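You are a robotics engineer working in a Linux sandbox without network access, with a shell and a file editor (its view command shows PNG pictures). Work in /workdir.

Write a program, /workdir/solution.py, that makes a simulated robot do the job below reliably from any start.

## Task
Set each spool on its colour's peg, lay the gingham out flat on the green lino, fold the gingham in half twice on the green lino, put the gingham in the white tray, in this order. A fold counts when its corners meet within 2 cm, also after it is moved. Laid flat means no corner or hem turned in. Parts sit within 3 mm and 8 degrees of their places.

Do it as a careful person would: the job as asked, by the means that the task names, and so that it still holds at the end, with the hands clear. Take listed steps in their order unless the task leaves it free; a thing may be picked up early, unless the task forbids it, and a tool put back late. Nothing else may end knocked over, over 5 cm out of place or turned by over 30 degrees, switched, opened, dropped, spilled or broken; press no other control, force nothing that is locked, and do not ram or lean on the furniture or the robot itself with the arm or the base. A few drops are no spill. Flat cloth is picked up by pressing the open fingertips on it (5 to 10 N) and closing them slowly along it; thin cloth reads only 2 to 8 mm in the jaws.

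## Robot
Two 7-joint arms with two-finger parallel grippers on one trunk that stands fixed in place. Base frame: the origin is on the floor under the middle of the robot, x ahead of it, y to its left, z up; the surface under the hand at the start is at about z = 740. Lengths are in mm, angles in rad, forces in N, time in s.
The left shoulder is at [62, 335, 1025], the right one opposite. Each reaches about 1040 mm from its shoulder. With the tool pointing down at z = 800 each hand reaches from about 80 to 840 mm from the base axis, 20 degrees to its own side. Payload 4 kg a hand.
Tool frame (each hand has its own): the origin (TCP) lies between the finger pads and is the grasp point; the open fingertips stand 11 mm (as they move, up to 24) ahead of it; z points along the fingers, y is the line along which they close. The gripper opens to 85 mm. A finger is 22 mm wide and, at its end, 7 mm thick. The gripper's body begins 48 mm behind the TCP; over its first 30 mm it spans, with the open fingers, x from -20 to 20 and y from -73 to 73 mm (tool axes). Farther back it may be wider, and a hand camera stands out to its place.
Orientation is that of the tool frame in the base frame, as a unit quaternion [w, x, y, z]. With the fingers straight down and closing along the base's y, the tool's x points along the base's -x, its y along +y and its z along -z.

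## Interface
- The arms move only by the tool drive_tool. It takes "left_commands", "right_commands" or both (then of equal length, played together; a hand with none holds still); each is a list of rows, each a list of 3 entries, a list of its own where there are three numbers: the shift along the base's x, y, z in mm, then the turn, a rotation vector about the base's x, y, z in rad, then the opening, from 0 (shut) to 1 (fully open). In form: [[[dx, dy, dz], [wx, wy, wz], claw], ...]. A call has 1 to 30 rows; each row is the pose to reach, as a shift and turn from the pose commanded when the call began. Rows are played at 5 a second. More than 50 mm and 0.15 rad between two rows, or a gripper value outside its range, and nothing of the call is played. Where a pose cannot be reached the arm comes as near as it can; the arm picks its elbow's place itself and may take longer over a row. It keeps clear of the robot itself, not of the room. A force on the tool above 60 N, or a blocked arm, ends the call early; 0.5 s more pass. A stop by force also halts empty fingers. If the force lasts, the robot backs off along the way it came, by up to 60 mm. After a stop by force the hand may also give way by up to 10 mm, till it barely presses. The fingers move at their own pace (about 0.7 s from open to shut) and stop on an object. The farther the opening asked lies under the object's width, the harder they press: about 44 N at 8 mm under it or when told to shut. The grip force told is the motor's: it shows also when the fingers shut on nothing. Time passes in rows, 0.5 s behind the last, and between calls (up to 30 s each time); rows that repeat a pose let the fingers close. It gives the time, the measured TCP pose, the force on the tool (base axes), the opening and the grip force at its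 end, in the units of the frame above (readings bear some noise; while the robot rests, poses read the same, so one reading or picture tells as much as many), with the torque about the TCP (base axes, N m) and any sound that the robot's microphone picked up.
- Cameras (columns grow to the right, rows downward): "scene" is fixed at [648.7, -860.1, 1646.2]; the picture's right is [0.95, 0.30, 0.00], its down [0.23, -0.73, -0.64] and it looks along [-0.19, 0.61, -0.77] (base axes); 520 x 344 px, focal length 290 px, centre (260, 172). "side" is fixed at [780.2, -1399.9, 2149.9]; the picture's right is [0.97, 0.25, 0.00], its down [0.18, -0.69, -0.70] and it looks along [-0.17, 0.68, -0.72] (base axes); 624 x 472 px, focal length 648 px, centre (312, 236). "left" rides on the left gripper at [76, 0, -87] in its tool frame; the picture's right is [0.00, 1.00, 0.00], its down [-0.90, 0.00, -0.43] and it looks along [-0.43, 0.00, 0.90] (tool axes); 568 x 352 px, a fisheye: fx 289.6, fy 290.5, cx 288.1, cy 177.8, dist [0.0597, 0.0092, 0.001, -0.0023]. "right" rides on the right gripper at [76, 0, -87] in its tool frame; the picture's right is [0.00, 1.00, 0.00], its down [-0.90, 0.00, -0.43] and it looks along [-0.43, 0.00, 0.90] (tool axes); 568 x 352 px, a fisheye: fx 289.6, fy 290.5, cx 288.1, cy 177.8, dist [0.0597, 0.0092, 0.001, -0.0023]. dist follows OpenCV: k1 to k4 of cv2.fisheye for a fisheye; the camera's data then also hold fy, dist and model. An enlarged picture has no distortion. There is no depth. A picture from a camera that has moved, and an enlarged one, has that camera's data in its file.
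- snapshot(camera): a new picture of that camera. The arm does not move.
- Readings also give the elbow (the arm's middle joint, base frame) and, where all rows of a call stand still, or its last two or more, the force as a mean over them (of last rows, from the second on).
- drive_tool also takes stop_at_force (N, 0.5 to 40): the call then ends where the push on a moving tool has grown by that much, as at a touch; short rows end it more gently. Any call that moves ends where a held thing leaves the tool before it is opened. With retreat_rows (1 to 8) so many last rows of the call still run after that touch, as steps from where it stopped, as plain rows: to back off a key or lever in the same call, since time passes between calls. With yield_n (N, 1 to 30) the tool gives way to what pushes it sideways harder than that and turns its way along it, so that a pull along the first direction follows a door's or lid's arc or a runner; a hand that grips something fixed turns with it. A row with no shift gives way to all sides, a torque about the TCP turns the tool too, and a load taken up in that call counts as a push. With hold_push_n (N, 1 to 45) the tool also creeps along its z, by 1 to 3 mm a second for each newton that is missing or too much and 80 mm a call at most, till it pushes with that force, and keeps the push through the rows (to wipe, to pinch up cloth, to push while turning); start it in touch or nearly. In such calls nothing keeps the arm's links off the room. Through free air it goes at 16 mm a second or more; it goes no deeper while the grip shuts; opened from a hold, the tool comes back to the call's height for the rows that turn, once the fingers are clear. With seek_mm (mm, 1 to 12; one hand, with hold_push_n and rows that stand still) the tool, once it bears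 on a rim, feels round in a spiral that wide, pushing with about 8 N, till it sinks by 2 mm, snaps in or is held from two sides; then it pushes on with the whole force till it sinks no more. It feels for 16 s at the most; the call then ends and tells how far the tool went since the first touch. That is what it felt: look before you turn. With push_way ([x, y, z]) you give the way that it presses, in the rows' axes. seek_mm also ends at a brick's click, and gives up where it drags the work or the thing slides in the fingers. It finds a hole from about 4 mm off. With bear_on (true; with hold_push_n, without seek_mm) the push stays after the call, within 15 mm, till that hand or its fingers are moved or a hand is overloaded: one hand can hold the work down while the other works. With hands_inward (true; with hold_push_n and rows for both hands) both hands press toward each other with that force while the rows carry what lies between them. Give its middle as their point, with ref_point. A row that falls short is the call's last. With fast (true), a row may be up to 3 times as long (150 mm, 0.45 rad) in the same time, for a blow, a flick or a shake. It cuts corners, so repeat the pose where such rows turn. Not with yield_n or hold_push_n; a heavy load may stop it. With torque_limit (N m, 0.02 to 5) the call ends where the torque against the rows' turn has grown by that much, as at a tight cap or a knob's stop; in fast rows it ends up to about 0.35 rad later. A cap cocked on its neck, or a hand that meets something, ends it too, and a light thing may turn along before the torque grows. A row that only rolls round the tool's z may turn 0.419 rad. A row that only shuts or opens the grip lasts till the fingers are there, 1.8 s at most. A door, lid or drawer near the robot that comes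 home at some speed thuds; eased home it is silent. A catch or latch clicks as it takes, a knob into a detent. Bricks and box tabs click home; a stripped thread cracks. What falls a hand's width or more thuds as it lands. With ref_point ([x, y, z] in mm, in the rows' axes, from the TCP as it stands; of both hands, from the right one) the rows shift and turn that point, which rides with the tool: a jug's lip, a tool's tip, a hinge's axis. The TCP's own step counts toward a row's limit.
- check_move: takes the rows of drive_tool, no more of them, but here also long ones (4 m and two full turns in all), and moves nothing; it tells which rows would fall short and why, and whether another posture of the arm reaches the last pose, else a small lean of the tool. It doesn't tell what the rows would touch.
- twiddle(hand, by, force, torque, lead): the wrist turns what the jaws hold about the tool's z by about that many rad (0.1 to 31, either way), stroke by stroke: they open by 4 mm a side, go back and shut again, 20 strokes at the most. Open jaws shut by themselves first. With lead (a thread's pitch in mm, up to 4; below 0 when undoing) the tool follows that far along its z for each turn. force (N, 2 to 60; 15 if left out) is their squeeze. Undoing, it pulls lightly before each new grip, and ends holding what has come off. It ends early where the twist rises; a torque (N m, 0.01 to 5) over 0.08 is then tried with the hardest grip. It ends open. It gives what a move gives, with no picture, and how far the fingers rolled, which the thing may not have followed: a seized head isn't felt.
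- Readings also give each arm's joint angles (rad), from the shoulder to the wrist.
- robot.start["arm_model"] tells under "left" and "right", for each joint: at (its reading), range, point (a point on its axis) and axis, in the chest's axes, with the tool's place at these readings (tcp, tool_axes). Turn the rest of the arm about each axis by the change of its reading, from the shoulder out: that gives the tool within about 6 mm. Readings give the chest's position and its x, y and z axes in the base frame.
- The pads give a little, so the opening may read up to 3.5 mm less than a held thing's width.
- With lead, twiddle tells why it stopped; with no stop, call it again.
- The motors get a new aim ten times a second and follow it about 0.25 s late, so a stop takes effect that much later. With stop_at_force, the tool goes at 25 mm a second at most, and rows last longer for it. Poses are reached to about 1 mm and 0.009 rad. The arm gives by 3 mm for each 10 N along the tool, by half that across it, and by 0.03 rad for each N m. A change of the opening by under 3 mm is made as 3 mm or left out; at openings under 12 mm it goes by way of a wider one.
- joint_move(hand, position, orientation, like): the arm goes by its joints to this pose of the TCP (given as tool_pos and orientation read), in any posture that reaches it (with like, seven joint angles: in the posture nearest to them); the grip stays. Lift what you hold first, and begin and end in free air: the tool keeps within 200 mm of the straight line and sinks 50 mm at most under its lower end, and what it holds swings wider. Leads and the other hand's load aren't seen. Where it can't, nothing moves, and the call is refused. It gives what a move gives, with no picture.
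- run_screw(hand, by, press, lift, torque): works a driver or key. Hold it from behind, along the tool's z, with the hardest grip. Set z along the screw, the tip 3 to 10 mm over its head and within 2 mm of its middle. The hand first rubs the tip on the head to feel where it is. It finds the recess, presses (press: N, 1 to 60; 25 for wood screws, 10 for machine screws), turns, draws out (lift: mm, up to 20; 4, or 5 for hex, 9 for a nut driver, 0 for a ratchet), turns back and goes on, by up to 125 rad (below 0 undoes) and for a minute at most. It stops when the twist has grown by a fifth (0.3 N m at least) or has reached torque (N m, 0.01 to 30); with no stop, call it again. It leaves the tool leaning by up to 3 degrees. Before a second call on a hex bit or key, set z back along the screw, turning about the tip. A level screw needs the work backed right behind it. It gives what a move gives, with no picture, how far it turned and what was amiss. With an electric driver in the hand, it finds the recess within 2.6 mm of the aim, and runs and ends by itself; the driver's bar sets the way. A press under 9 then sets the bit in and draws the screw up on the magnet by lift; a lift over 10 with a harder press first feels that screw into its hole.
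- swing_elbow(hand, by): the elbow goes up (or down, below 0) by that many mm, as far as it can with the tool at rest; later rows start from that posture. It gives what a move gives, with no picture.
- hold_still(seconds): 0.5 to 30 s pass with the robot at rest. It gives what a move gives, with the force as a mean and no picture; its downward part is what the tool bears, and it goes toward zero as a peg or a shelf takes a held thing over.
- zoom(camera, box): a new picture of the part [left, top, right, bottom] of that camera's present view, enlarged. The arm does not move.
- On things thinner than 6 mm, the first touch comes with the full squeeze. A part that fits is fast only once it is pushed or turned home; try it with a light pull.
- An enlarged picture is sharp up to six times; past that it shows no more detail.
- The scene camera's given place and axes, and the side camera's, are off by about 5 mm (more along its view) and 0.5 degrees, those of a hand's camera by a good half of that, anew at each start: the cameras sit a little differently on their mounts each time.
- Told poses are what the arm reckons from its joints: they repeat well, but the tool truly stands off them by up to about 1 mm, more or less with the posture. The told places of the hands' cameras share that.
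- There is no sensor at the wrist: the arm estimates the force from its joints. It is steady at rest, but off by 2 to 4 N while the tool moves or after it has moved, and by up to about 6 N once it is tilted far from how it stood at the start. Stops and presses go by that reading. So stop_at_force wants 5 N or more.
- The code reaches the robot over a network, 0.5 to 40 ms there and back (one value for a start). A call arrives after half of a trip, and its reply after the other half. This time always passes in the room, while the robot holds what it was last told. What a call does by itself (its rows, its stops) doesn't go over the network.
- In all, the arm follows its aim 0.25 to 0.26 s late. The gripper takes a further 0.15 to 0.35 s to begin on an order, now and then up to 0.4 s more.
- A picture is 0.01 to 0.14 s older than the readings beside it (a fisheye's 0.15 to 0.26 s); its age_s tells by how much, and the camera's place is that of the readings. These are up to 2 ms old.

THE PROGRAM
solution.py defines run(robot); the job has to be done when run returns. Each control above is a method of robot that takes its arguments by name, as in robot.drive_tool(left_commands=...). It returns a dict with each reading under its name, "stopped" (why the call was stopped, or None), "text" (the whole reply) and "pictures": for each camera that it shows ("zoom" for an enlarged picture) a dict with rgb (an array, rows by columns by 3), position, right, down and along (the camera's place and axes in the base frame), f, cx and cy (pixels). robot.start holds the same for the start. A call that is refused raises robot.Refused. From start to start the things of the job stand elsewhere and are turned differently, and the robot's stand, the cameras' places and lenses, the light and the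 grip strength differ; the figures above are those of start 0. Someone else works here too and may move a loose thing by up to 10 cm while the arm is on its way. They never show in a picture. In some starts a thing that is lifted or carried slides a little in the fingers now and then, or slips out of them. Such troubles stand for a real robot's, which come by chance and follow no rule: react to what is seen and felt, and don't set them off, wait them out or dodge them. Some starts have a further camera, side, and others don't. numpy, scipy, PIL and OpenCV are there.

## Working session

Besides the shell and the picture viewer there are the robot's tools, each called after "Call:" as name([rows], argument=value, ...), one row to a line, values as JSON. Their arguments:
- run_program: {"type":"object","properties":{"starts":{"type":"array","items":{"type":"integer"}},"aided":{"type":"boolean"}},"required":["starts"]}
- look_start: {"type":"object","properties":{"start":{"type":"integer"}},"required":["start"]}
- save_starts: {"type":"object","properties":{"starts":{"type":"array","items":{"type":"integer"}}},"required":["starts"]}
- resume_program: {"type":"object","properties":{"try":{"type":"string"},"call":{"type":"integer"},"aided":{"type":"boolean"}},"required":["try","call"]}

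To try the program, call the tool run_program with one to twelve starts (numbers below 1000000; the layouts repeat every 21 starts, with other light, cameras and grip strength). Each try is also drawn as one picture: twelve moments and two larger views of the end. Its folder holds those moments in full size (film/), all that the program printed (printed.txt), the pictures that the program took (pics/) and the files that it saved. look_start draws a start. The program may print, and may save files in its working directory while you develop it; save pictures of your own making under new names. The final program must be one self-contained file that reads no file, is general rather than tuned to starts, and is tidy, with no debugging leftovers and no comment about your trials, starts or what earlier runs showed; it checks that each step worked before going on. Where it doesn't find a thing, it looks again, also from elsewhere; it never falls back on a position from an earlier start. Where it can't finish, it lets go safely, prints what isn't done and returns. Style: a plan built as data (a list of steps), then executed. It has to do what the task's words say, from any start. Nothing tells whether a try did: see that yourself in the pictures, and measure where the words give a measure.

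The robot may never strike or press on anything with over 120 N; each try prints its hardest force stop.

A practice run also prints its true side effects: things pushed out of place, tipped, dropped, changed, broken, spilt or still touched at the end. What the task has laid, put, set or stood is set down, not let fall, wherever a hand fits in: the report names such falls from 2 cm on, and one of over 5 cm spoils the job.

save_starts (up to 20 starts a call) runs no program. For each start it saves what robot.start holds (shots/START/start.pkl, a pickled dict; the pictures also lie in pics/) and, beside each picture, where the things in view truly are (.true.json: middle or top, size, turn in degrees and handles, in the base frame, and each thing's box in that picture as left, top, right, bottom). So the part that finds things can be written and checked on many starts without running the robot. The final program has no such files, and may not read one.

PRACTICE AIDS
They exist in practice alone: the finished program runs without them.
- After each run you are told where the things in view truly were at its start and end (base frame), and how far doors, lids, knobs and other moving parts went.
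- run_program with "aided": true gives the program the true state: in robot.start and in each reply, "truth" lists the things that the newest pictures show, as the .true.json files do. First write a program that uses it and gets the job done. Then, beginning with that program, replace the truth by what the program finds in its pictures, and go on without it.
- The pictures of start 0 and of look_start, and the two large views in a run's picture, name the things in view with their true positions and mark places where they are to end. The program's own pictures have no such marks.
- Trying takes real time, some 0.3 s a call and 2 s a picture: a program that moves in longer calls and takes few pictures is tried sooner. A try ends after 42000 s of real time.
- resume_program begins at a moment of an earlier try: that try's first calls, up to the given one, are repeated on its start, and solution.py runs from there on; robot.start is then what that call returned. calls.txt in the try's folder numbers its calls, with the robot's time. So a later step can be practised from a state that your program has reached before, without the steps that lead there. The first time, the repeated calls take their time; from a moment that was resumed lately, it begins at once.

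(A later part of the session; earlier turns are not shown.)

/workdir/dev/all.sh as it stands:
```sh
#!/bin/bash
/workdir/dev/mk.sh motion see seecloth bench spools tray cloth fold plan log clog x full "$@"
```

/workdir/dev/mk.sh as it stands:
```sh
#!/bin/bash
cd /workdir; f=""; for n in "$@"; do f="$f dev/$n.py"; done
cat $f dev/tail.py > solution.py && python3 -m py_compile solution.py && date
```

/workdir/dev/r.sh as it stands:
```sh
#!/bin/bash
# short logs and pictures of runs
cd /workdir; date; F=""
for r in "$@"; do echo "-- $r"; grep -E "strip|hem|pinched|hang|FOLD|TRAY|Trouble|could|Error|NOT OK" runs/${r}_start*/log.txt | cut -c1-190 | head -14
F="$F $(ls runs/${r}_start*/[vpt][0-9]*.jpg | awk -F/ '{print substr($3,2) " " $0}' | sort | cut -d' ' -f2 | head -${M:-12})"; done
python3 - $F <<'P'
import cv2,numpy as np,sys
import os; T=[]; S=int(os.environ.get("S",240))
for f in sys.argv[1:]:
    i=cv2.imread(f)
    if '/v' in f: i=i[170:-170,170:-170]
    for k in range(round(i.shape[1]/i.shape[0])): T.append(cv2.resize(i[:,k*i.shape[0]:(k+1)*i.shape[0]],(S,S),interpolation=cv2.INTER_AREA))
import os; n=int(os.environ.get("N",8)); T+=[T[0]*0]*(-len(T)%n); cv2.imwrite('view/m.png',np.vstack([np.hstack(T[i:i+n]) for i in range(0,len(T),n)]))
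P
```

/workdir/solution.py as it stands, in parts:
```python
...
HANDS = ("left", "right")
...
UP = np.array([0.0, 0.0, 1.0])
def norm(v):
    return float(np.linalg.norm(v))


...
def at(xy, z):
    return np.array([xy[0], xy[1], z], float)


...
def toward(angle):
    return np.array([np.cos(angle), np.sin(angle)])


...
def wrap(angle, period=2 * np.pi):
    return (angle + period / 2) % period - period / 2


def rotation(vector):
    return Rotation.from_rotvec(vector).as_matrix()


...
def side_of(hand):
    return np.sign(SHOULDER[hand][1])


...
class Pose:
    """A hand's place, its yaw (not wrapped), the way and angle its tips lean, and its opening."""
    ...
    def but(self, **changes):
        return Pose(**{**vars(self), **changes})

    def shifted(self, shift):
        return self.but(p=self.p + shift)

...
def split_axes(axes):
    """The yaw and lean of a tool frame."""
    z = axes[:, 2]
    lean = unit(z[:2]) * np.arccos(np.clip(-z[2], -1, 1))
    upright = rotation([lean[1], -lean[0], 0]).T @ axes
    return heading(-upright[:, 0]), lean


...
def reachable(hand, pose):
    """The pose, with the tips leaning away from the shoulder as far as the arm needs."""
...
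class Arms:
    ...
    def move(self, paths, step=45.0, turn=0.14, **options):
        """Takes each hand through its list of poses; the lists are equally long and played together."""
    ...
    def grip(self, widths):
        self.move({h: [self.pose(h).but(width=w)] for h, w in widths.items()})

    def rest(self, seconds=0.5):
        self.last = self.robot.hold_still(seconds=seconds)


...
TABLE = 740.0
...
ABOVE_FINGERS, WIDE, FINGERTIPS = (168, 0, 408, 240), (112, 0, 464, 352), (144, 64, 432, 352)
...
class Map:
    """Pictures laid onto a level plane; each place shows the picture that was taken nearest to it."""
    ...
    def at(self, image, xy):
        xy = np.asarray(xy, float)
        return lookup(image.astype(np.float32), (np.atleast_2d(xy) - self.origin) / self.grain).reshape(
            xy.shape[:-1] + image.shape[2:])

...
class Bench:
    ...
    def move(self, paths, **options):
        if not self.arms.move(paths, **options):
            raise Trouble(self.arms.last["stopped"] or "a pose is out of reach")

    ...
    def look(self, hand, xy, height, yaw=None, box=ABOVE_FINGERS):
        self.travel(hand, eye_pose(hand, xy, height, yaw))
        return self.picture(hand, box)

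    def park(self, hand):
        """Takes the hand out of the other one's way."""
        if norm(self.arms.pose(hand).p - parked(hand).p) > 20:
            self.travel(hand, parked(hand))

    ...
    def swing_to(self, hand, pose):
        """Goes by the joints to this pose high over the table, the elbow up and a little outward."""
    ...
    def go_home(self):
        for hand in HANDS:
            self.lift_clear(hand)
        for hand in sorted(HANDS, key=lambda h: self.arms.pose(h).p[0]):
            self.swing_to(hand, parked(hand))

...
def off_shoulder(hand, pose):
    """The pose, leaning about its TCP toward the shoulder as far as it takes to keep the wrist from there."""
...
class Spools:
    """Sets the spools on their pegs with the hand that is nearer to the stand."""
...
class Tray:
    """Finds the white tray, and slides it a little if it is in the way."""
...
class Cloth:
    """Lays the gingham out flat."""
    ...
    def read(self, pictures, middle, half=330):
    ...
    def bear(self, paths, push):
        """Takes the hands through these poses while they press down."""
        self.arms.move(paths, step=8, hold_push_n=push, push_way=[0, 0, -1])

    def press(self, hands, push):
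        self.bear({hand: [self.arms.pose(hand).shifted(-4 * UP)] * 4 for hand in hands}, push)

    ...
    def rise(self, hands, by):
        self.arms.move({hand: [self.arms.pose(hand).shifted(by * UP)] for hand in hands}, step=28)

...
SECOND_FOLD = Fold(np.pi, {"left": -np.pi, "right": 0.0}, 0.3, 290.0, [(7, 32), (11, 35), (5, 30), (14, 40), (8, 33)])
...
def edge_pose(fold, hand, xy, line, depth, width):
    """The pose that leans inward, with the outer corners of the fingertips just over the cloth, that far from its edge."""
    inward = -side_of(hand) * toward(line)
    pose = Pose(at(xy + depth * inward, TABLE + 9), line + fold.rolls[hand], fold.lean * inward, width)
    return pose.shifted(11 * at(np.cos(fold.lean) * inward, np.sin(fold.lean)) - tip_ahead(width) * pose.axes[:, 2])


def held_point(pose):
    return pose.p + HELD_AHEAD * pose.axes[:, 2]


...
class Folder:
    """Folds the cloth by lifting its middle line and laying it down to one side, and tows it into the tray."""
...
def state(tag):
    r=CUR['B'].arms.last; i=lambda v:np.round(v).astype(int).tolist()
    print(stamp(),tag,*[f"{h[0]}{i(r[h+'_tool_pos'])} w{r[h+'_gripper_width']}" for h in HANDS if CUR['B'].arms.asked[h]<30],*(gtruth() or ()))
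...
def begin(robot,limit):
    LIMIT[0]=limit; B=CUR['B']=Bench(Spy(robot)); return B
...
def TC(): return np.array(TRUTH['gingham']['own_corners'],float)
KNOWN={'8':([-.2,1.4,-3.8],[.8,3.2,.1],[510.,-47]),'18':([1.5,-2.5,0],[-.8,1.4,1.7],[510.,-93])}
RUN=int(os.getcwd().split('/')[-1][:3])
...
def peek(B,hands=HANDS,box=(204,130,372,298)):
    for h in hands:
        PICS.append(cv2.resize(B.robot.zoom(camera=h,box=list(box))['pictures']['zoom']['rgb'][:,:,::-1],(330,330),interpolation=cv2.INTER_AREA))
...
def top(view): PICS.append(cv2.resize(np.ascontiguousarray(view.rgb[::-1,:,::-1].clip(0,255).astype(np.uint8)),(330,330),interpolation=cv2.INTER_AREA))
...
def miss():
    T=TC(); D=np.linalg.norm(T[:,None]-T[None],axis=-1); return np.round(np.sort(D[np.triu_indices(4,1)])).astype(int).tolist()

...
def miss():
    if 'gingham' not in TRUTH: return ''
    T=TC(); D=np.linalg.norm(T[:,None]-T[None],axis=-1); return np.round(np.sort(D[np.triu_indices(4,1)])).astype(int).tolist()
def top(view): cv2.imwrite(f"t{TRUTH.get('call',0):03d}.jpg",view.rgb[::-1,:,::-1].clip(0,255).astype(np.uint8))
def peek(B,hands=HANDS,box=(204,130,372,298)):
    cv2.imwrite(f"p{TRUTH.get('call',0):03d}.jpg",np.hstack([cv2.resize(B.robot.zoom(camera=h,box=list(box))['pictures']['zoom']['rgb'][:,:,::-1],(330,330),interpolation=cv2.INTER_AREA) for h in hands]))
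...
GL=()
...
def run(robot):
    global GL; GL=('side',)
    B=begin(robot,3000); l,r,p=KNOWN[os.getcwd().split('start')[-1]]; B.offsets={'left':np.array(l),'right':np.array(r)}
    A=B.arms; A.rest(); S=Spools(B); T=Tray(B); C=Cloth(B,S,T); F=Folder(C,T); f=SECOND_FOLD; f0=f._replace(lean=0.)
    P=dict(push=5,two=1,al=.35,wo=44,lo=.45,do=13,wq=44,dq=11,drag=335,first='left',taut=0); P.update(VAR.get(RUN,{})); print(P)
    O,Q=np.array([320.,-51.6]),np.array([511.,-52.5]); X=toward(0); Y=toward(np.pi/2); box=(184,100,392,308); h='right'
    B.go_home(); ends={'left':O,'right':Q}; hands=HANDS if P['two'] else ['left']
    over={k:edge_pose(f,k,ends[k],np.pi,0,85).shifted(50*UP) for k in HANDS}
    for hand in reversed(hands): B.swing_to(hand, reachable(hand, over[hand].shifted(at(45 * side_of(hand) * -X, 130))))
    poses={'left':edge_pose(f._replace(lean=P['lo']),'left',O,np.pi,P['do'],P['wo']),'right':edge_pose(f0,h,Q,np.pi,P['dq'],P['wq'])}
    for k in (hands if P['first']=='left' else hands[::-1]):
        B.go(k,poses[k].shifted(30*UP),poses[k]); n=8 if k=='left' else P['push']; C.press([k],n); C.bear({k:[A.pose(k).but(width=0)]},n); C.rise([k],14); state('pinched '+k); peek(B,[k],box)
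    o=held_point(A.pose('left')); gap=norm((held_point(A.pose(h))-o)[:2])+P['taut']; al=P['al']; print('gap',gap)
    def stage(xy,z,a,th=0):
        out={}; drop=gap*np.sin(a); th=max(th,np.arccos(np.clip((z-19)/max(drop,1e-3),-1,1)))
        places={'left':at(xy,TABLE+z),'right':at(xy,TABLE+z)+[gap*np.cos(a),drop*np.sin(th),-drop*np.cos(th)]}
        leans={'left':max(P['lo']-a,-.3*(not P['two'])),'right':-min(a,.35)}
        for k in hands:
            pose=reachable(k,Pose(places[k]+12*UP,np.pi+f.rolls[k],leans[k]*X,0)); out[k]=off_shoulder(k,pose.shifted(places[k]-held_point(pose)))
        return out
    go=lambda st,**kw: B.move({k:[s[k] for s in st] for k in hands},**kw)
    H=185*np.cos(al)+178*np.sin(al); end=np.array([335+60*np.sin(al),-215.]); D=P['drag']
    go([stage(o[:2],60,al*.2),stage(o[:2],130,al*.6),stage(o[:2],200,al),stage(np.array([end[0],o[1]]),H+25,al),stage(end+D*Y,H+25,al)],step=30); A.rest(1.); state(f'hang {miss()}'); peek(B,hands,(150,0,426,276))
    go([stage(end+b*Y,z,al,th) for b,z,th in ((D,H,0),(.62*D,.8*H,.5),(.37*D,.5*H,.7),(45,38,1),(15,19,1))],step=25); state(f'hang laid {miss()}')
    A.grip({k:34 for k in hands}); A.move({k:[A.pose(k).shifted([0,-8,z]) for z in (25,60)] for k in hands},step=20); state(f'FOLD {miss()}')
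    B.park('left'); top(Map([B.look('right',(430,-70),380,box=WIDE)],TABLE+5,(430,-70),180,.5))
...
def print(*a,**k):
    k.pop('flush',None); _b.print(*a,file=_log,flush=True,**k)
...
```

View /workdir/view/m.png

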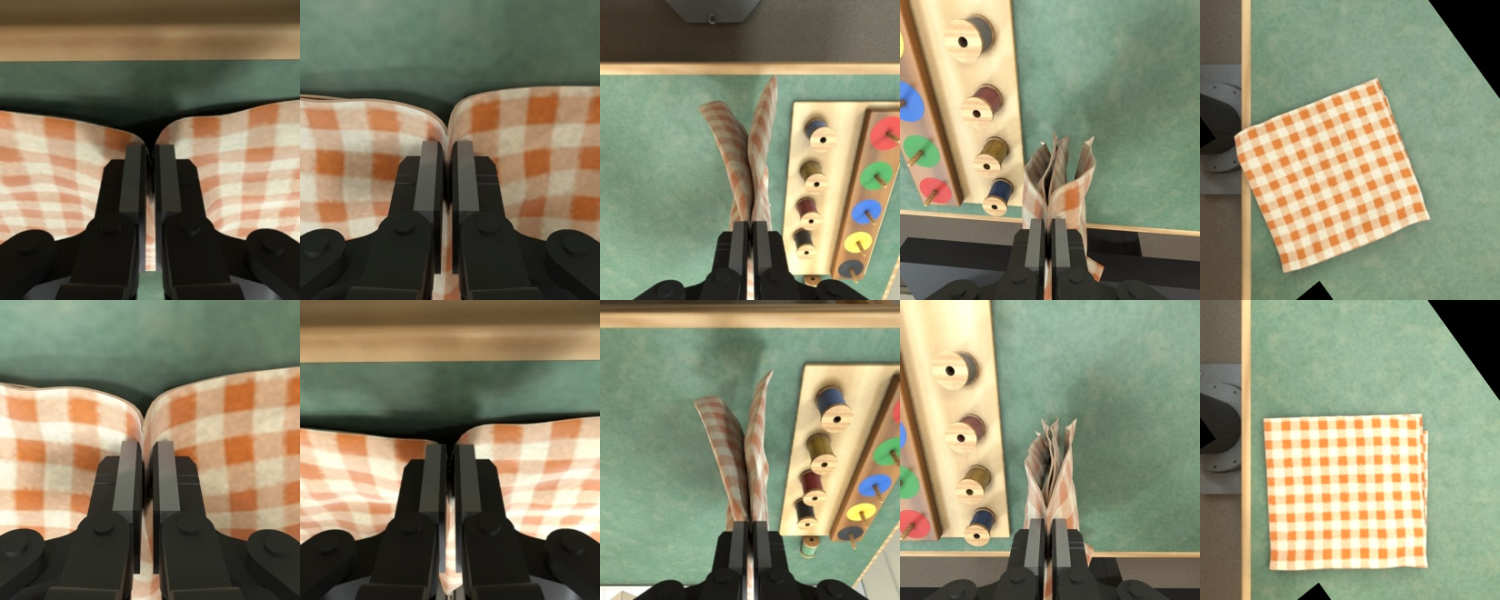

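```bash
cd /workdir && cat > dev/e56.py <<'E'
def turned(pose,vec,about):
    R=rotation(vec); yaw,lean=split_axes(R@pose.axes); return pose.but(p=about+R@(pose.p-about),yaw=pose.yaw+wrap(yaw-pose.yaw),lean=lean)
def run(robot):
    global GL; GL=('side',)
    B=begin(robot,3000); l,r,p=KNOWN[os.getcwd().split('start')[-1]]; B.offsets={'left':np.array(l),'right':np.array(r)}
    A=B.arms; A.rest(); S=Spools(B); T=Tray(B); C=Cloth(B,S,T); F=Folder(C,T); f=SECOND_FOLD; f0=f._replace(lean=0.)
    P=dict(push=6,al=0,wo=44,lo=.3,do=15,wq=44,dq=11,dy=0,drag=300,first='right',taut=0,tilt=.6,run=30,stroke=0); P.update(VAR.get(RUN,{})); print(P)
    O,Q=np.array([320.,-51.6]),np.array([511.,-52.5+P['dy']]); X=toward(0); Y=toward(np.pi/2); box=(184,100,392,308); h='right'
    B.go_home(); ends={'left':O,'right':Q}; hands=HANDS
    over={k:edge_pose(f,k,ends[k],np.pi,0,85).shifted(50*UP) for k in HANDS}
    for hand in reversed(hands): B.swing_to(hand, reachable(hand, over[hand].shifted(at(45 * side_of(hand) * -X, 130))))
    poses={'left':edge_pose(f._replace(lean=P['lo']),'left',O,np.pi,P['do'],P['wo']),'right':edge_pose(f0,h,Q,np.pi,P['dq'],P['wq'])}
    for ks in {'left':(['left'],[h]),'right':([h],['left']),'both':(HANDS,)}[P['first']]:
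        B.move({k:[poses[k].shifted(30*UP),poses[k]] for k in ks}); n=P['push']; C.press(ks,n); C.bear({k:[A.pose(k).but(width=0)] for k in ks},n); C.rise(ks,14); state('pinched')
    peek(B,[h],box)
    o=held_point(A.pose('left')); gap=norm((held_point(A.pose(h))-o)[:2])+P['taut']; al=P['al']; print('gap',gap)
    def stage(xy,z,a=0,tilt=0):
        out={}; places={'left':at(xy,TABLE+z+gap*np.sin(a)),'right':at(xy+gap*np.cos(a)*X,TABLE+z)}; leans={'left':max(P['lo']-a,0),'right':-min(a,.35)}
        for k in hands:
            pose=Pose(places[k]+12*UP,np.pi+f.rolls[k],leans[k]*X,0); pose=reachable(k,turned(pose,[tilt,0,0],places[k])); out[k]=off_shoulder(k,pose.shifted(places[k]-held_point(pose)))
        return out
    go=lambda st,**kw: B.move({k:[s[k] for s in st] for k in hands},**kw)
    H=178*np.cos(al); end=np.array([340.,-175.]); D=P['drag']; t=P['tilt']
    go([stage(o[:2],50,al*.3),stage(o[:2],120,al),stage(o[:2],H+25,al),stage(end+D*Y,H+25,al)],step=30); A.rest(1.); state(f'hang {miss()}'); peek(B,[h],(150,0,426,276))
    go([stage(end+b*Y,z,a,tt) for b,z,a,tt in ((D,H,al,0),(.66*D,H-33,al*.7,t*.4),(P['run']+25,38,0,t),(P['run'],22,0,t),(0,20,0,t))],step=25); state(f'hang laid {miss()}'); peek(B,[h],box)
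    if P['stroke']:
        A.grip({k:34 for k in HANDS}); C.press(HANDS,3); C.bear({k:[A.pose(k).shifted([0,-20,0])] for k in HANDS},3)
        A.move({k:[A.pose(k).shifted([0,-8,z]) for z in (25,60)] for k in HANDS},step=20)
    else:
        n=np.array([0,np.cos(t),np.sin(t)]); A.move({k:[A.pose(k).but(width=20).shifted(9*n*np.sin(t))]*2 for k in hands})
        A.move({k:[A.pose(k).shifted([0,-y,z]) for y,z in ((24,14),(36,60))] for k in hands},step=12)
    state(f'FOLD {miss()}')
    B.park('left'); top(Map([B.look('right',(420,-90),330,box=WIDE)],TABLE+5,(420,-90),140,.5))
VAR={133:dict(tilt=0,stroke=1,run=10,first='both'),134:dict(dq=-2,al=.3,push=5)}
E
dev/all.sh e56 && python3 -c "import ast;ast.parse(open('solution.py').read())"
```

```text
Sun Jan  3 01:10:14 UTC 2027
```

Call:
resume_program(try="106_start8", call=164, aided=true)

```text
start 8: the program ran to its end; ended at 374 s after 22 calls; force stops 0; side effects: none; picture: runs/132_start8/film.png
truly, at the start (base frame, mm): red linen spool middle [493.0, 207.0, 769.0], turned -90.0 degrees; green linen spool middle [641.0, 231.0, 769.0], turned -14.0 degrees; blue linen spool middle [373.0, 207.0, 769.0], turned -90.0 degrees; yellow linen spool middle [433.0, 207.0, 769.0], turned -90.0 degrees; black linen spool middle [553.0, 207.0, 769.0], turned -90.0 degrees; gingham middle [778.0, 235.0, 759.0], its own corners [[781.0, 200.0, 742.0], [794.0, 108.0, 756.0], [798.0, 100.0, 763.0], [672.0, 289.0, 741.0]], 27% lying open; green lino top [590.0, -85.0, 740.0], turned -90.0 degrees; fabric tray top [476.0, -430.0, 744.0], turned -73.0 degrees; thread stand middle [493.0, 295.0, 772.0], turned -90.0 degrees; thread board middle [493.0, 255.0, 744.0], turned -90.0 degrees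; white tray middle [476.0, -430.0, 755.0], turned -73.0 degrees; yellow painting t-shirt middle [766.0, -410.0, 775.0], its own corners (two of the hem, then the upper outer ends) [[847.0, -415.0, 742.0], [771.0, -433.0, 741.0], [750.0, -312.0, 741.0], [827.0, -483.0, 743.0]], the middle of its top edge [674.0, -357.0, 742.0], 17% lying open
truly, at the end (base frame, mm): red linen spool middle [493.0, 207.0, 769.0], turned -90.0 degrees; green linen spool middle [672.0, 236.0, 754.0], turned -90.0 degrees; blue linen spool middle [373.0, 207.0, 769.0], turned -90.0 degrees; yellow linen spool middle [433.0, 207.0, 769.0], turned -90.0 degrees; black linen spool middle [553.0, 207.0, 769.0], turned -90.0 degrees; gingham middle [426.0, -91.0, 744.0], its own corners [[517.0, 0.0, 744.0], [515.0, -8.0, 742.0], [522.0, -18.0, 741.0], [511.0, -7.0, 753.0]], 26% lying open; green lino top [590.0, -85.0, 740.0], turned -90.0 degrees; fabric tray top [476.0, -430.0, 744.0], turned -73.0 degrees; white tray middle [476.0, -430.0, 755.0], turned -73.0 degrees; yellow painting t-shirt middle [766.0, -410.0, 775.0], its own corners (two of the hem, then the upper outer ends) [[847.0, -415.0, 742.0], [771.0, -433.0, 741.0], [750.0, -312.0, 741.0], [827.0, -483.0, 743.0]], the middle of its top edge [674.0, -357.0, 742.0], 17% lying open; wing nut middle [627.0, -620.0, 751.0], turned -10.0 degrees
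EXC
```

```bash
cd /workdir && S=300 N=5 M=12 dev/r.sh 132
```

```text
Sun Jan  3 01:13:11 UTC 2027
-- 132
[9 t351] pinched r[488, -53, 777] w3.2 [[527, 109, 742], [529, -210, 741], [534, -211, 742], [528, 101, 748]] 0.48
[13 t361] pinched l[339, -51, 778] w3.2 r[489, -53, 777] w3.2 [[516, 110, 742], [517, -213, 741], [520, -214, 742], [516, 102, 748]] 0.46
[16 t365] hang [12, 15, 24, 30, 36, 40] l[336, 124, 954] w3.2 r[486, 125, 955] w3.2 [[514, 131, 765], [515, 107, 769], [515, 96, 774], [503, 134, 775]] 0.07
[18 t370] hang laid [8, 12, 12, 12, 18, 20] l[337, -181, 770] w3.2 r[487, -182, 770] w3.2 [[518, -3, 744], [516, -10, 742], [523, -20, 741], [512, -9, 753]] 0.26
[21 t373] FOLD [8, 12, 12, 13, 19, 20] l[337, -213, 833] w20.0 r[487, -214, 833] w20.0 [[517, 0, 744], [515, -8, 742], [522, -18, 741], [511, -7, 753]] 0.26
[22 t374]   NOT OK {'left': (array([ 400.,  480., 1070.]), 3.55, array([0., 0.]), array([ 337., -213.,  860.]), -0.09, [1.272, 1.389, -0.557, 0.213, 1.012, 2.039, 1.965])} None ['left hand o
    raise Trouble(self.arms.last["stopped"] or "a pose is out of reach")
<run_path>.Trouble: a pose is out of reach
```

```bash
cd /workdir && sed -i "s/    B.park('left'); top(Map/    B.lift_clear('left'); B.swing_to('left',parked('left')); top(Map/; s/^VAR=.*/VAR={133:dict(tilt=0,stroke=1,run=10,first='both'),134:dict(dq=-2,al=.3,push=5,tilt=0,stroke=1,run=10)}/" dev/e56.py && dev/all.sh e56
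```

```text
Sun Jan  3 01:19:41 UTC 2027
```

Call:
resume_program(try="106_start8", call=164, aided=true)

```text
start 8: the program ran to its end; ended at 386 s after 25 calls; force stops 0; side effects: none; picture: runs/133_start8/film.png
truly, at the start (base frame, mm): red linen spool middle [493.0, 207.0, 769.0], turned -90.0 degrees; green linen spool middle [641.0, 231.0, 769.0], turned -14.0 degrees; blue linen spool middle [373.0, 207.0, 769.0], turned -90.0 degrees; yellow linen spool middle [433.0, 207.0, 769.0], turned -90.0 degrees; black linen spool middle [553.0, 207.0, 769.0], turned -90.0 degrees; gingham middle [778.0, 235.0, 759.0], its own corners [[781.0, 200.0, 742.0], [794.0, 108.0, 756.0], [798.0, 100.0, 763.0], [672.0, 289.0, 741.0]], 27% lying open; green lino top [590.0, -85.0, 740.0], turned -90.0 degrees; fabric tray top [476.0, -430.0, 744.0], turned -73.0 degrees; thread stand middle [493.0, 295.0, 772.0], turned -90.0 degrees; thread board middle [493.0, 255.0, 744.0], turned -90.0 degrees; white tray middle [476.0, -430.0, 755.0], turned -73.0 degrees; yellow painting t-shirt middle [766.0, -410.0, 775.0], its own corners (two of the hem, then the upper outer ends) [[847.0, -415.0, 742.0], [771.0, -433.0, 741.0], [750.0, -312.0, 741.0], [827.0, -483.0, 743.0]], the middle of its top edge [674.0, -357.0, 742.0], 17% lying open
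truly, at the end (base frame, mm): red linen spool middle [493.0, 207.0, 769.0], turned -90.0 degrees; green linen spool middle [672.0, 236.0, 754.0], turned -90.0 degrees; blue linen spool middle [373.0, 207.0, 769.0], turned -90.0 degrees; yellow linen spool middle [433.0, 207.0, 769.0], turned -90.0 degrees; black linen spool middle [553.0, 207.0, 769.0], turned -90.0 degrees; gingham middle [425.0, -120.0, 744.0], its own corners [[514.0, -28.0, 744.0], [513.0, -37.0, 742.0], [521.0, -47.0, 741.0], [509.0, -33.0, 752.0]], 26% lying open; green lino top [590.0, -85.0, 740.0], turned -90.0 degrees; fabric tray top [476.0, -430.0, 744.0], turned -73.0 degrees; thread stand middle [493.0, 295.0, 772.0], turned -90.0 degrees; white tray middle [476.0, -430.0, 755.0], turned -73.0 degrees; thread board middle [493.0, 255.0, 744.0], turned -90.0 degrees
```

Call:
resume_program(try="106_start8", call=164, aided=true)

```text
start 8: the program ran to its end; ended at 386 s after 29 calls; force stops 0; side effects: none; picture: runs/134_start8/film.png
truly, at the start (base frame, mm): red linen spool middle [493.0, 207.0, 769.0], turned -90.0 degrees; green linen spool middle [641.0, 231.0, 769.0], turned -14.0 degrees; blue linen spool middle [373.0, 207.0, 769.0], turned -90.0 degrees; yellow linen spool middle [433.0, 207.0, 769.0], turned -90.0 degrees; black linen spool middle [553.0, 207.0, 769.0], turned -90.0 degrees; gingham middle [778.0, 235.0, 759.0], its own corners [[781.0, 200.0, 742.0], [794.0, 108.0, 756.0], [798.0, 100.0, 763.0], [672.0, 289.0, 741.0]], 27% lying open; green lino top [590.0, -85.0, 740.0], turned -90.0 degrees; fabric tray top [476.0, -430.0, 744.0], turned -73.0 degrees; thread stand middle [493.0, 295.0, 772.0], turned -90.0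 degrees; thread board middle [493.0, 255.0, 744.0], turned -90.0 degrees; white tray middle [476.0, -430.0, 755.0], turned -73.0 degrees; yellow painting t-shirt middle [766.0, -410.0, 775.0], its own corners (two of the hem, then the upper outer ends) [[847.0, -415.0, 742.0], [771.0, -433.0, 741.0], [750.0, -312.0, 741.0], [827.0, -483.0, 743.0]], the middle of its top edge [674.0, -357.0, 742.0], 17% lying open
truly, at the end (base frame, mm): red linen spool middle [493.0, 207.0, 769.0], turned -90.0 degrees; green linen spool middle [672.0, 236.0, 754.0], turned -90.0 degrees; blue linen spool middle [373.0, 207.0, 769.0], turned -90.0 degrees; yellow linen spool middle [433.0, 207.0, 769.0], turned -90.0 degrees; black linen spool middle [553.0, 207.0, 769.0], turned -90.0 degrees; gingham middle [402.0, -105.0, 745.0], its own corners [[422.0, 27.0, 758.0], [401.0, 8.0, 749.0], [509.0, -37.0, 741.0], [504.0, -34.0, 748.0]], 30% lying open; green lino top [590.0, -85.0, 740.0], turned -90.0 degrees; fabric tray top [476.0, -430.0, 744.0], turned -73.0 degrees; thread stand middle [493.0, 295.0, 772.0], turned -90.0 degrees; white tray middle [476.0, -430.0, 755.0], turned -73.0 degrees; thread board middle [493.0, 255.0, 744.0], turned -90.0 degrees
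```

```bash
cd /workdir && S=300 N=4 M=12 dev/r.sh 133 134
```

```text
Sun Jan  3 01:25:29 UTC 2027
-- 133
[9 t354] pinched l[339, -52, 778] w4.0 r[488, -53, 777] w2.8 [[513, 111, 742], [513, -212, 741], [517, -213, 742], [514, 103, 749]] 0.46
[12 t359] hang [13, 15, 21, 23, 35, 43] l[336, 125, 955] w4.0 r[486, 125, 955] w2.8 [[512, 137, 766], [512, 124, 768], [514, 103, 772], [503, 144, 776]] 0.06
[14 t363] hang laid [9, 10, 11, 12, 19, 21] l[337, -176, 774] w3.6 r[487, -175, 774] w3.2 [[517, -13, 744], [516, -22, 742], [523, -31, 741], [512, -17, 752]] 0.25
[19 t369] FOLD [9, 11, 11, 13, 20, 21] [[514, -28, 744], [513, -37, 742], [521, -47, 741], [509, -33, 752]] 0.26
[20 t370]   NOT OK {'left': (array([ 337., -204., 1000.]), 0.04, array([0., 0.]), array([ 337., -204.,  925.]), 0.02, [0.782, 0.901, -0.888, 1.161, 0.846, 1.368, 1.489])} None ['left hand ou
[21 t375]   NOT OK {'left': (array([ 337., -204., 1000.]), 0.04, array([0., 0.]), array([ 337., -204.,  958.]), 0.02, [1.662, 0.916, 1.173, 1.147, -0.716, 1.403, 2.45])} None ['left hand out
-- 134
[9 t350] pinched r[501, -53, 777] w2.4 [[524, 111, 742], [527, -211, 741], [531, -212, 742], [526, 102, 748]] 0.48
[13 t359] pinched l[339, -52, 778] w4.0 r[502, -52, 777] w2.4 [[514, 113, 742], [515, -213, 741], [519, -214, 742], [516, 104, 749]] 0.47
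[16 t365] hang [34, 54, 75, 77, 80, 94] l[340, 125, 994] w3.6 r[494, 123, 947] w2.4 [[381, 149, 741], [385, 115, 741], [456, 98, 764], [449, 151, 772]] 0.09
[18 t369] hang laid [9, 29, 103, 110, 111, 117] l[337, -176, 775] w3.2 r[499, -175, 772] w2.4 [[420, 45, 758], [400, 26, 749], [508, -18, 741], [503, -15, 748]] 0.29
[23 t375] FOLD [9, 30, 103, 109, 111, 117] [[422, 27, 758], [401, 8, 749], [509, -37, 741], [504, -34, 748]] 0.3
[24 t377]   NOT OK {'left': (array([ 337., -204., 1000.]), 0.04, array([0., 0.]), array([ 337., -204.,  933.]), 0.02, [0.773, 0.902, -0.915, 1.136, 0.845, 1.398, 1.504])} None ['left hand ou
[25 t377]   NOT OK {'left': (array([ 337., -204., 1000.]), 0.04, array([0., 0.]), array([ 337., -204.,  933.]), 0.02, [0.773, 0.904, -0.913, 1.136, 0.845, 1.398, 1.504])} None ['left hand ou
```

```bash
cd /workdir; python3 - <<'E'
import cv2,glob,numpy as np
T=[]
for r in (132,133):
    fs=sorted(glob.glob(f'runs/{r}_start8/pics/*zoom*.png')); print(r,[f.split('/')[-1] for f in fs])
    T+= [cv2.imread(f) for f in fs[:3]][1:]
cv2.imwrite('view/m.png',np.hstack([cv2.resize(t,(450,450),interpolation=cv2.INTER_AREA) for t in T]))
E
```

```text
132 ['217_zoom.png', '221_zoom.png', '223_zoom.png']
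133 ['213_zoom.png', '216_zoom.png', '219_zoom.png', '230_zoom.png']
```

View /workdir/view/m.png

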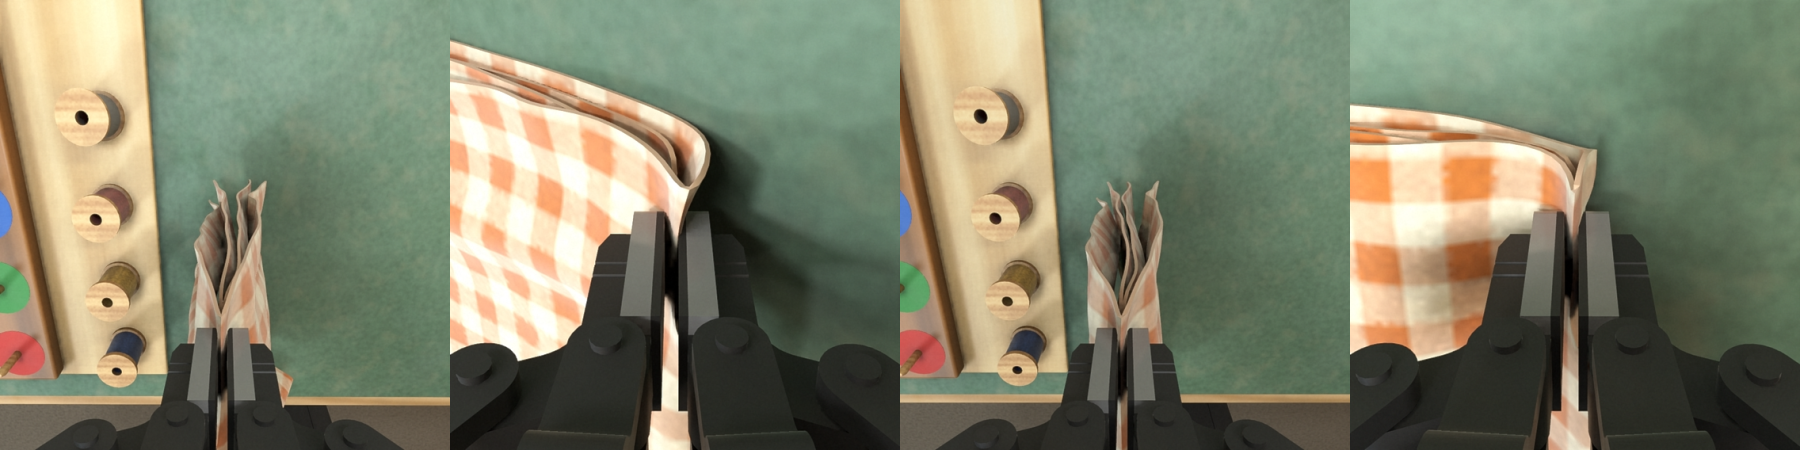

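```bash
cd /workdir && python3 - <<'E'
s=open('dev/e56.py').read()
head=s[:s.index("    def stage(xy,z,a=0,tilt=0):")].replace("first='right'","first='both'")
body='''    def stage(xy,z,ang=np.pi/2,tilt=0,g=0):
        out={}
        for k in hands:
            o=side_of(k)*toward(ang); place=at(xy+(gap+g)/2*o,TABLE+z)
            pose=Pose(place+12*UP,ang+f.rolls[k]+2*np.pi*0,-(P['lo'] if k=='left' else P.get('lr',0))*o,0); pose=reachable(k,turned(pose,[0,tilt,0],place)); out[k]=off_shoulder(k,pose.shifted(place-held_point(pose)))
        return out
    go=lambda st,**kw: B.move({k:[s[k] for s in st] for k in hands},**kw)
    mid=o[:2]+gap/2*X; y=-40.
    def tell(tag,w):
        c=TC()[[2,1,0,3] if w<0 else [3,0,1,2]]; e=held_point(A.pose(h)); u=(e[0]-c[:,0])*w
        return f"{tag}:{np.round(u-u[1:3].mean()).astype(int).tolist()}".replace(' ','')
    go([stage(mid,50,np.pi),stage(mid,120,np.pi),stage(mid,203,np.pi)]+[stage(mid+t*(np.array([500,y])-mid),203,np.pi-t*np.pi/2) for t in (.25,.5,.75,1)],step=30)
    w=-1
    for name,g,path in P['paths']:
        D=path[0][0]; end=np.array([500+w*200.,y]); pts=[(end-w*b*X,z,w*t) for b,z,t in path]
        go([stage(pts[0][0],203,g=g)],step=30); A.rest(1.); txt=[tell('hang',w),str(np.round(TC()[[2,1,0,3] if w<0 else [3,0,1,2]][:,2]-TABLE).astype(int).tolist())]
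        for xy,z,t in pts:
            go([stage(xy,z,tilt=t,g=g)],step=25); txt.append(tell(z,w))
        c=TC()[[2,1,0,3] if w<0 else [3,0,1,2]]
        print('hang',name,w,*txt[:2]); print('hang   ',*txt[3:],'side',np.round(c[:,1]-c[1:3,1].mean()).astype(int).tolist(),miss()[-1]); peek(B,[h],box)
        go([stage(end-w*60*X,120),stage(end-w*100*X,203)],step=30); w=-w
OLD=[(300,178,0),(198,145,0),(35,38,0),(0,20,0)]
MID=[(420,178,0),(340,140,0),(300,120,0),(150,115,0),(35,38,0),(0,20,0)]
LOW=[(420,178,0),(320,145,0),(190,60,0),(40,50,0),(0,20,0)]
TOP=[(420,178,0),(350,160,0),(200,145,0),(35,38,0),(0,20,0)]
VAR={135:dict(paths=[('mid',0,MID),('mid',0,MID),('low',0,LOW),('low',0,LOW),('top',0,TOP),('top',0,TOP),('old taut',6,OLD),('old taut',6,OLD)])}
'''
open('dev/e57.py','w').write(head+body)
E
dev/all.sh e57 && python3 -c "import ast;ast.parse(open('solution.py').read())"
```

```text
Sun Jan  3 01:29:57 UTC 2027
```

Call:
resume_program(try="106_start8", call=164, aided=true)

```text
start 8: the program ran to its end; ended at 360 s after 11 calls; force stops 0; side effects: cover fabric is still touched; picture: runs/135_start8/film.png
truly, at the start (base frame, mm): red linen spool middle [493.0, 207.0, 769.0], turned -90.0 degrees; green linen spool middle [641.0, 231.0, 769.0], turned -14.0 degrees; blue linen spool middle [373.0, 207.0, 769.0], turned -90.0 degrees; yellow linen spool middle [433.0, 207.0, 769.0], turned -90.0 degrees; black linen spool middle [553.0, 207.0, 769.0], turned -90.0 degrees; gingham middle [778.0, 235.0, 759.0], its own corners [[781.0, 200.0, 742.0], [794.0, 108.0, 756.0], [798.0, 100.0, 763.0], [672.0, 289.0, 741.0]], 27% lying open; green lino top [590.0, -85.0, 740.0], turned -90.0 degrees; fabric tray top [476.0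, -430.0, 744.0], turned -73.0 degrees; thread stand middle [493.0, 295.0, 772.0], turned -90.0 degrees; thread board middle [493.0, 255.0, 744.0], turned -90.0 degrees; white tray middle [476.0, -430.0, 755.0], turned -73.0 degrees; yellow painting t-shirt middle [766.0, -410.0, 775.0], its own corners (two of the hem, then the upper outer ends) [[847.0, -415.0, 742.0], [771.0, -433.0, 741.0], [750.0, -312.0, 741.0], [827.0, -483.0, 743.0]], the middle of its top edge [674.0, -357.0, 742.0], 17% lying open
truly, at the end (base frame, mm): red linen spool middle [493.0, 207.0, 769.0], turned -90.0 degrees; green linen spool middle [672.0, 236.0, 754.0], turned -90.0 degrees; blue linen spool middle [373.0, 207.0, 769.0], turned -90.0 degrees; yellow linen spool middle [433.0, 207.0, 769.0], turned -90.0 degrees; black linen spool middle [553.0, 207.0, 769.0], turned -90.0 degrees; gingham middle [494.0, -51.0, 852.0], its own corners [[514.0, -140.0, 766.0], [495.0, -141.0, 767.0], [480.0, -143.0, 773.0], [520.0, -130.0, 776.0]], 6% lying open; green lino top [590.0, -85.0, 740.0], turned -90.0 degrees; fabric tray top [476.0, -430.0, 744.0], turned -73.0 degrees; thread board middle [493.0, 255.0, 744.0], turned -90.0 degrees; thread stand middle [493.0, 295.0, 772.0], turned -90.0 degrees; white tray middle [476.0, -430.0, 755.0], turned -73.0 degrees; yellow painting t-shirt middle [766.0, -410.0, 775.0], its own corners (two of the hem, then the upper outer ends) [[847.0, -415.0, 742.0], [771.0, -433.0, 741.0], [750.0, -312.0, 741.0], [827.0, -483.0, 743.0]], the middle of its top edge [674.0, -357.0, 742.0], 17% lying open
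EXC
```

```bash
cd /workdir; tail -n +3 runs/135_start8/log.txt | cut -c1-260 | head -30
```

```text
gap 145.71811429391678
[11 t360]   NOT OK {'left': (array([500.,  36., 954.]), -1.57, array([-0. , -0.3]), array([488.,  35., 955.]), -1.47, [0.002, 1.58, -2.347, 1.574, 1.604, 2.049, 3.063]), 'right': (array([ 500., -113.,  955.]), 1.57, array([0., 0.]), array([ 500., -113.,  955.]
Traceback (most recent call last):
  File "solution.py", line 1887, in run
    try: _run(robot)
         ~~~~^^^^^^^
  File "solution.py", line 1865, in run
    go([stage(mid,50,np.pi),stage(mid,120,np.pi),stage(mid,203,np.pi)]+[stage(mid+t*(np.array([500,y])-mid),203,np.pi-t*np.pi/2) for t in (.25,.5,.75,1)],step=30)
    ~~^^^^^^^^^^^^^^^^^^^^^^^^^^^^^^^^^^^^^^^^^^^^^^^^^^^^^^^^^^^^^^^^^^^^^^^^^^^^^^^^^^^^^^^^^^^^^^^^^^^^^^^^^^^^^^^^^^^^^^^^^^^^^^^^^^^^^^^^^^^^^^^^^^^^^^^^^^^^
  File "solution.py", line 1860, in <lambda>
    go=lambda st,**kw: B.move({k:[s[k] for s in st] for k in hands},**kw)
                       ~~~~~~^^^^^^^^^^^^^^^^^^^^^^^^^^^^^^^^^^^^^^^^^^^^
  File "solution.py", line 675, in move
    raise Trouble(self.arms.last["stopped"] or "a pose is out of reach")
<run_path>.Trouble: a pose is out of reach
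```

```bash
cd /workdir && python3 - <<'E'
s=open('dev/e57.py').read()
s=s.replace("f=SECOND_FOLD; f0","f=SECOND_FOLD._replace(rolls={'left':0.,'right':0.},lean=.45); f0").replace("lo=.3,do=15","lo=.5,do=13").replace("VAR={135:","VAR={136:")
open('dev/e57.py','w').write(s)
E
dev/all.sh e57
```

```text
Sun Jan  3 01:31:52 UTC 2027
```

Call:
resume_program(try="106_start8", call=164, aided=true)

```text
start 8: the program ran to its end; ended at 472 s after 84 calls; force stops 0; side effects: cover fabric is still touched; picture: runs/136_start8/film.png
truly, at the start (base frame, mm): red linen spool middle [493.0, 207.0, 769.0], turned -90.0 degrees; green linen spool middle [641.0, 231.0, 769.0], turned -14.0 degrees; blue linen spool middle [373.0, 207.0, 769.0], turned -90.0 degrees; yellow linen spool middle [433.0, 207.0, 769.0], turned -90.0 degrees; black linen spool middle [553.0, 207.0, 769.0], turned -90.0 degrees; gingham middle [778.0, 235.0, 759.0], its own corners [[781.0, 200.0, 742.0], [794.0, 108.0, 756.0], [798.0, 100.0, 763.0], [672.0, 289.0, 741.0]], 27% lying open; green lino top [590.0, -85.0, 740.0], turned -90.0 degrees; fabric tray top [476.0, -430.0, 744.0], turned -73.0 degrees; thread stand middle [493.0, 295.0, 772.0], turned -90.0 degrees; thread board middle [493.0, 255.0, 744.0], turned -90.0 degrees; white tray middle [476.0, -430.0, 755.0], turned -73.0 degrees; yellow painting t-shirt middle [766.0, -410.0, 775.0], its own corners (two of the hem, then the upper outer ends) [[847.0, -415.0, 742.0], [771.0, -433.0, 741.0], [750.0, -312.0, 741.0], [827.0, -483.0, 743.0]], the middle of its top edge [674.0, -357.0, 742.0], 17% lying open
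truly, at the end (base frame, mm): red linen spool middle [493.0, 207.0, 769.0], turned -90.0 degrees; green linen spool middle [672.0, 236.0, 754.0], turned -90.0 degrees; blue linen spool middle [373.0, 207.0, 769.0], turned -90.0 degrees; yellow linen spool middle [433.0, 207.0, 769.0], turned -90.0 degrees; black linen spool middle [553.0, 207.0, 769.0], turned -90.0 degrees; gingham middle [597.0, -50.0, 848.0], its own corners [[591.0, -141.0, 759.0], [581.0, -137.0, 762.0], [577.0, -139.0, 768.0], [611.0, -117.0, 780.0]], 5% lying open; green lino top [590.0, -85.0, 740.0], turned -90.0 degrees; fabric tray top [476.0, -430.0, 744.0], turned -73.0 degrees; thread board middle [493.0, 255.0, 744.0], turned -90.0 degrees; thread stand middle [493.0, 295.0, 772.0], turned -90.0 degrees; yellow painting t-shirt middle [766.0, -410.0, 775.0], its own corners (two of the hem, then the upper outer ends) [[847.0, -415.0, 742.0], [771.0, -433.0, 741.0], [750.0, -312.0, 741.0], [827.0, -483.0, 743.0]], the middle of its top edge [674.0, -357.0, 742.0], 17% lying open; white tray middle [476.0, -430.0, 755.0], turned -73.0 degrees; binding leaflet middle [982.0, 150.0, 873.0], turned -90.0 degrees; mailer leaflet middle [982.0, -320.0, 873.0], turned -90.0 degrees
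```

```bash
cd /workdir; tail -n +2 runs/136_start8/log.txt | grep -v '^ *[~^]*$' | cut -c1-260 | head -24
```

```text
[10 t354] pinched l[333, -50, 779] w2.8 r[490, -52, 776] w3.6 [[514, 111, 742], [513, -212, 741], [516, -214, 742], [515, 104, 748]] 0.46
gap 150.6673825423995
hang mid -1 hang:[-33,-7,7,8] [30, 26, 24, 35]
hang    140:[-24,-4,4,4] 120:[-24,-4,4,4] 115:[-24,-4,4,4] 38:[-18,-4,4,4] 20:[-14,-2,2,-4] side [-4, 2, -2, 2] 17
hang mid 1 hang:[-12,-8,8,20] [34, 25, 24, 29]
hang    140:[-30,-1,1,3] 120:[-31,-1,1,-1] 115:[-30,-1,1,0] 38:[-24,-1,1,-1] 20:[-22,0,0,-2] side [-4, 0, 0, 0] 22
hang low -1 hang:[-11,-5,5,29] [30, 24, 22, 34]
hang    145:[-16,-3,3,6] 60:[-16,-3,3,5] 50:[-16,-3,3,3] 20:[-14,-2,2,-2] side [-2, 3, -3, 3] 17
hang low 1 hang:[-25,-8,8,12] [36, 24, 25, 31]
hang    145:[-28,0,0,-2] 60:[-24,0,0,-4] 50:[-23,0,0,-3] 20:[-22,0,0,-4] side [-5, -1, 1, -1] 23
hang top -1 hang:[-6,-4,4,32] [31, 25, 22, 34]
hang    160:[-17,-3,3,4] 145:[-17,-3,3,2] 38:[-16,-3,3,2] 20:[-16,-3,3,-2] side [-4, 2, -2, 4] 19
hang top 1 hang:[-22,-6,6,15] [33, 22, 24, 30]
hang    160:[-41,-1,1,-2] 145:[-25,-1,1,-2] 38:[-20,0,0,-4] 20:[-20,0,0,-4] side [-4, -1, 1, -1] 22
hang old taut -1 hang:[-10,-6,6,30] [30, 24, 22, 34]
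hang    145:[-16,-3,3,6] 38:[-16,-3,3,3] 20:[-15,-3,3,-1] side [-4, 2, -2, 4] 20
hang old taut 1 hang:[-24,-5,5,10] [35, 23, 25, 31]
hang    145:[-38,-2,2,2] 38:[-33,-1,1,0] 20:[-30,0,0,0] side [11, 0, 0, -1] 33
```

```bash
cd /workdir && python3 - <<'E'
s=open('dev/e57.py').read()
s=s.replace("go([stage(end-w*60*X,120),stage(end-w*100*X,203)],step=30); w=-w","go([stage(end-w*60*X,120),stage(end-w*100*X,203)],step=30)")
s=s.replace("end=np.array([500+w*200.,y])","end=np.array([430.,y])").replace("go([stage(pts[0][0],203,g=g)],step=30)","go([stage(pts[0][0],203,tilt=pts[0][2])],step=30)")
s=s.replace("go([stage(xy,z,tilt=t,g=g)],step=25)","go([stage(xy,z,tilt=t)],step=g or 25)")
s=s[:s.index("OLD=[")]+'''def TL(t,run=40,z=20): return [(320,178,t),(218,145,t),(run+25,38,t),(run,z+2,t),(0,z,t)]
WIG=[(320,178,0),(240,140,0),(225,165,0),(180,110,0),(165,140,0),(120,60,0),(105,90,0),(55,30,0),(45,50,0),(0,18,0)]
VAR={137:dict(paths=[('t.7',0,TL(.7)),('t1',0,TL(1.,40,18)),('rub',0,TL(0,70,15)),('t.7 fast',48,[(330,195,.7),(65,38,.7),(40,22,.7),(0,20,.7)]),('wig',0,WIG),('t.7 rub',0,TL(.7,70,15))])}
'''
s=s.replace("turned(pose,[0,tilt,0],place)","turned(pose,[0,tilt,0],place)")
open('dev/e57.py','w').write(s)
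E
dev/all.sh e57; python3 -c "
from scipy.spatial.transform import Rotation as R
print(R.from_rotvec([0,-.7,0]).apply([0,0,-1]))"
```

```text
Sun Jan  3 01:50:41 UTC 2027
[ 0.64421769  0.         -0.76484219]
```

Call:
resume_program(try="106_start8", call=164, aided=true)

```text
start 8: the program ran to its end; ended at 402 s after 39 calls; force stops 0; side effects: cover fabric is still touched; picture: runs/137_start8/film.png
truly, at the start (base frame, mm): red linen spool middle [493.0, 207.0, 769.0], turned -90.0 degrees; green linen spool middle [641.0, 231.0, 769.0], turned -14.0 degrees; blue linen spool middle [373.0, 207.0, 769.0], turned -90.0 degrees; yellow linen spool middle [433.0, 207.0, 769.0], turned -90.0 degrees; black linen spool middle [553.0, 207.0, 769.0], turned -90.0 degrees; gingham middle [778.0, 235.0, 759.0], its own corners [[781.0, 200.0, 742.0], [794.0, 108.0, 756.0], [798.0, 100.0, 763.0], [672.0, 289.0, 741.0]], 27% lying open; green lino top [590.0, -85.0, 740.0], turned -90.0 degrees; fabric tray top [476.0, -430.0, 744.0], turned -73.0 degrees; thread stand middle [493.0, 295.0, 772.0], turned -90.0 degrees; thread board middle [493.0, 255.0, 744.0], turned -90.0 degrees; white tray middle [476.0, -430.0, 755.0], turned -73.0 degrees; yellow painting t-shirt middle [766.0, -410.0, 775.0], its own corners (two of the hem, then the upper outer ends) [[847.0, -415.0, 742.0], [771.0, -433.0, 741.0], [750.0, -312.0, 741.0], [827.0, -483.0, 743.0]], the middle of its top edge [674.0, -357.0, 742.0], 17% lying open
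truly, at the end (base frame, mm): red linen spool middle [493.0, 207.0, 769.0], turned -90.0 degrees; green linen spool middle [672.0, 236.0, 754.0], turned -90.0 degrees; blue linen spool middle [373.0, 207.0, 769.0], turned -90.0 degrees; yellow linen spool middle [433.0, 207.0, 769.0], turned -90.0 degrees; black linen spool middle [553.0, 207.0, 769.0], turned -90.0 degrees; gingham middle [529.0, -25.0, 829.0], its own corners [[561.0, -33.0, 742.0], [466.0, 15.0, 741.0], [536.0, -141.0, 767.0], [552.0, -137.0, 771.0]], 10% lying open; green lino top [590.0, -85.0, 740.0], turned -90.0 degrees; fabric tray top [476.0, -430.0, 744.0], turned -73.0 degrees; thread board middle [493.0, 255.0, 744.0], turned -90.0 degrees; thread stand middle [493.0, 295.0, 772.0], turned -90.0 degrees; white tray middle [476.0, -430.0, 755.0], turned -73.0 degrees; yellow painting t-shirt middle [766.0, -410.0, 775.0], its own corners (two of the hem, then the upper outer ends) [[847.0, -415.0, 742.0], [771.0, -433.0, 741.0], [750.0, -312.0, 741.0], [827.0, -483.0, 743.0]], the middle of its top edge [674.0, -357.0, 742.0], 17% lying open
EXC
```

```bash
cd /workdir; tail -n +2 runs/137_start8/log.txt | grep -v '^ *[~^]*$' | cut -c1-300 | head -18
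```

```text
[10 t354] pinched l[333, -50, 779] w2.8 r[490, -52, 776] w3.6 [[514, 111, 742], [513, -212, 741], [516, -214, 742], [515, 104, 748]] 0.46
gap 150.6673825423995
hang t.7 -1 hang:[-12,-6,6,40] [32, 30, 26, 43]
hang    145:[-13,-4,4,-5] 38:[-12,-4,4,-6] 22:[-11,-3,3,-7] 20:[-11,-3,3,-7] side [-3, 1, -1, 2] 14
hang t1 -1 hang:[-38,-6,6,10] [31, 27, 27, 50]
hang    145:[-16,-4,4,-14] 38:[-15,-3,3,-15] 20:[-14,-2,2,-16] 18:[-12,-2,2,-16] side [-5, -1, 1, -4] 20
hang rub -1 hang:[26,-39,39,64] [28, 1, 1, 31]
hang    145:[-11,-47,47,25] 38:[-8,-48,48,14] 17:[-4,-48,48,6] 15:[-1,-47,47,5] side [-126, 2, -2, -124] 136
[39 t402]   NOT OK {'left': (array([530.,  41., 954.]), 1.57, array([-0. , -0.5]), array([526.,  42., 945.]), 1.57, [-0.319, 1.358, -1.868, 1.525, 1.204, 1.41, 0.293]), 'right': (array([ 530., -115.,  955.]), 1.57, array([0., 0.]), array([ 530., -116.,  955.]), 1.57, [0.565, 0.569, 0.239, 1.388, -0.
Traceback (most recent call last):
  File "solution.py", line 1885, in run
    try: _run(robot)
  File "solution.py", line 1874, in run
    go([stage(end-w*60*X,120),stage(end-w*100*X,203)],step=30)
  File "solution.py", line 1860, in <lambda>
    go=lambda st,**kw: B.move({k:[s[k] for s in st] for k in hands},**kw)
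  File "solution.py", line 675, in move
    raise Trouble(self.arms.last["stopped"] or "a pose is out of reach")
```

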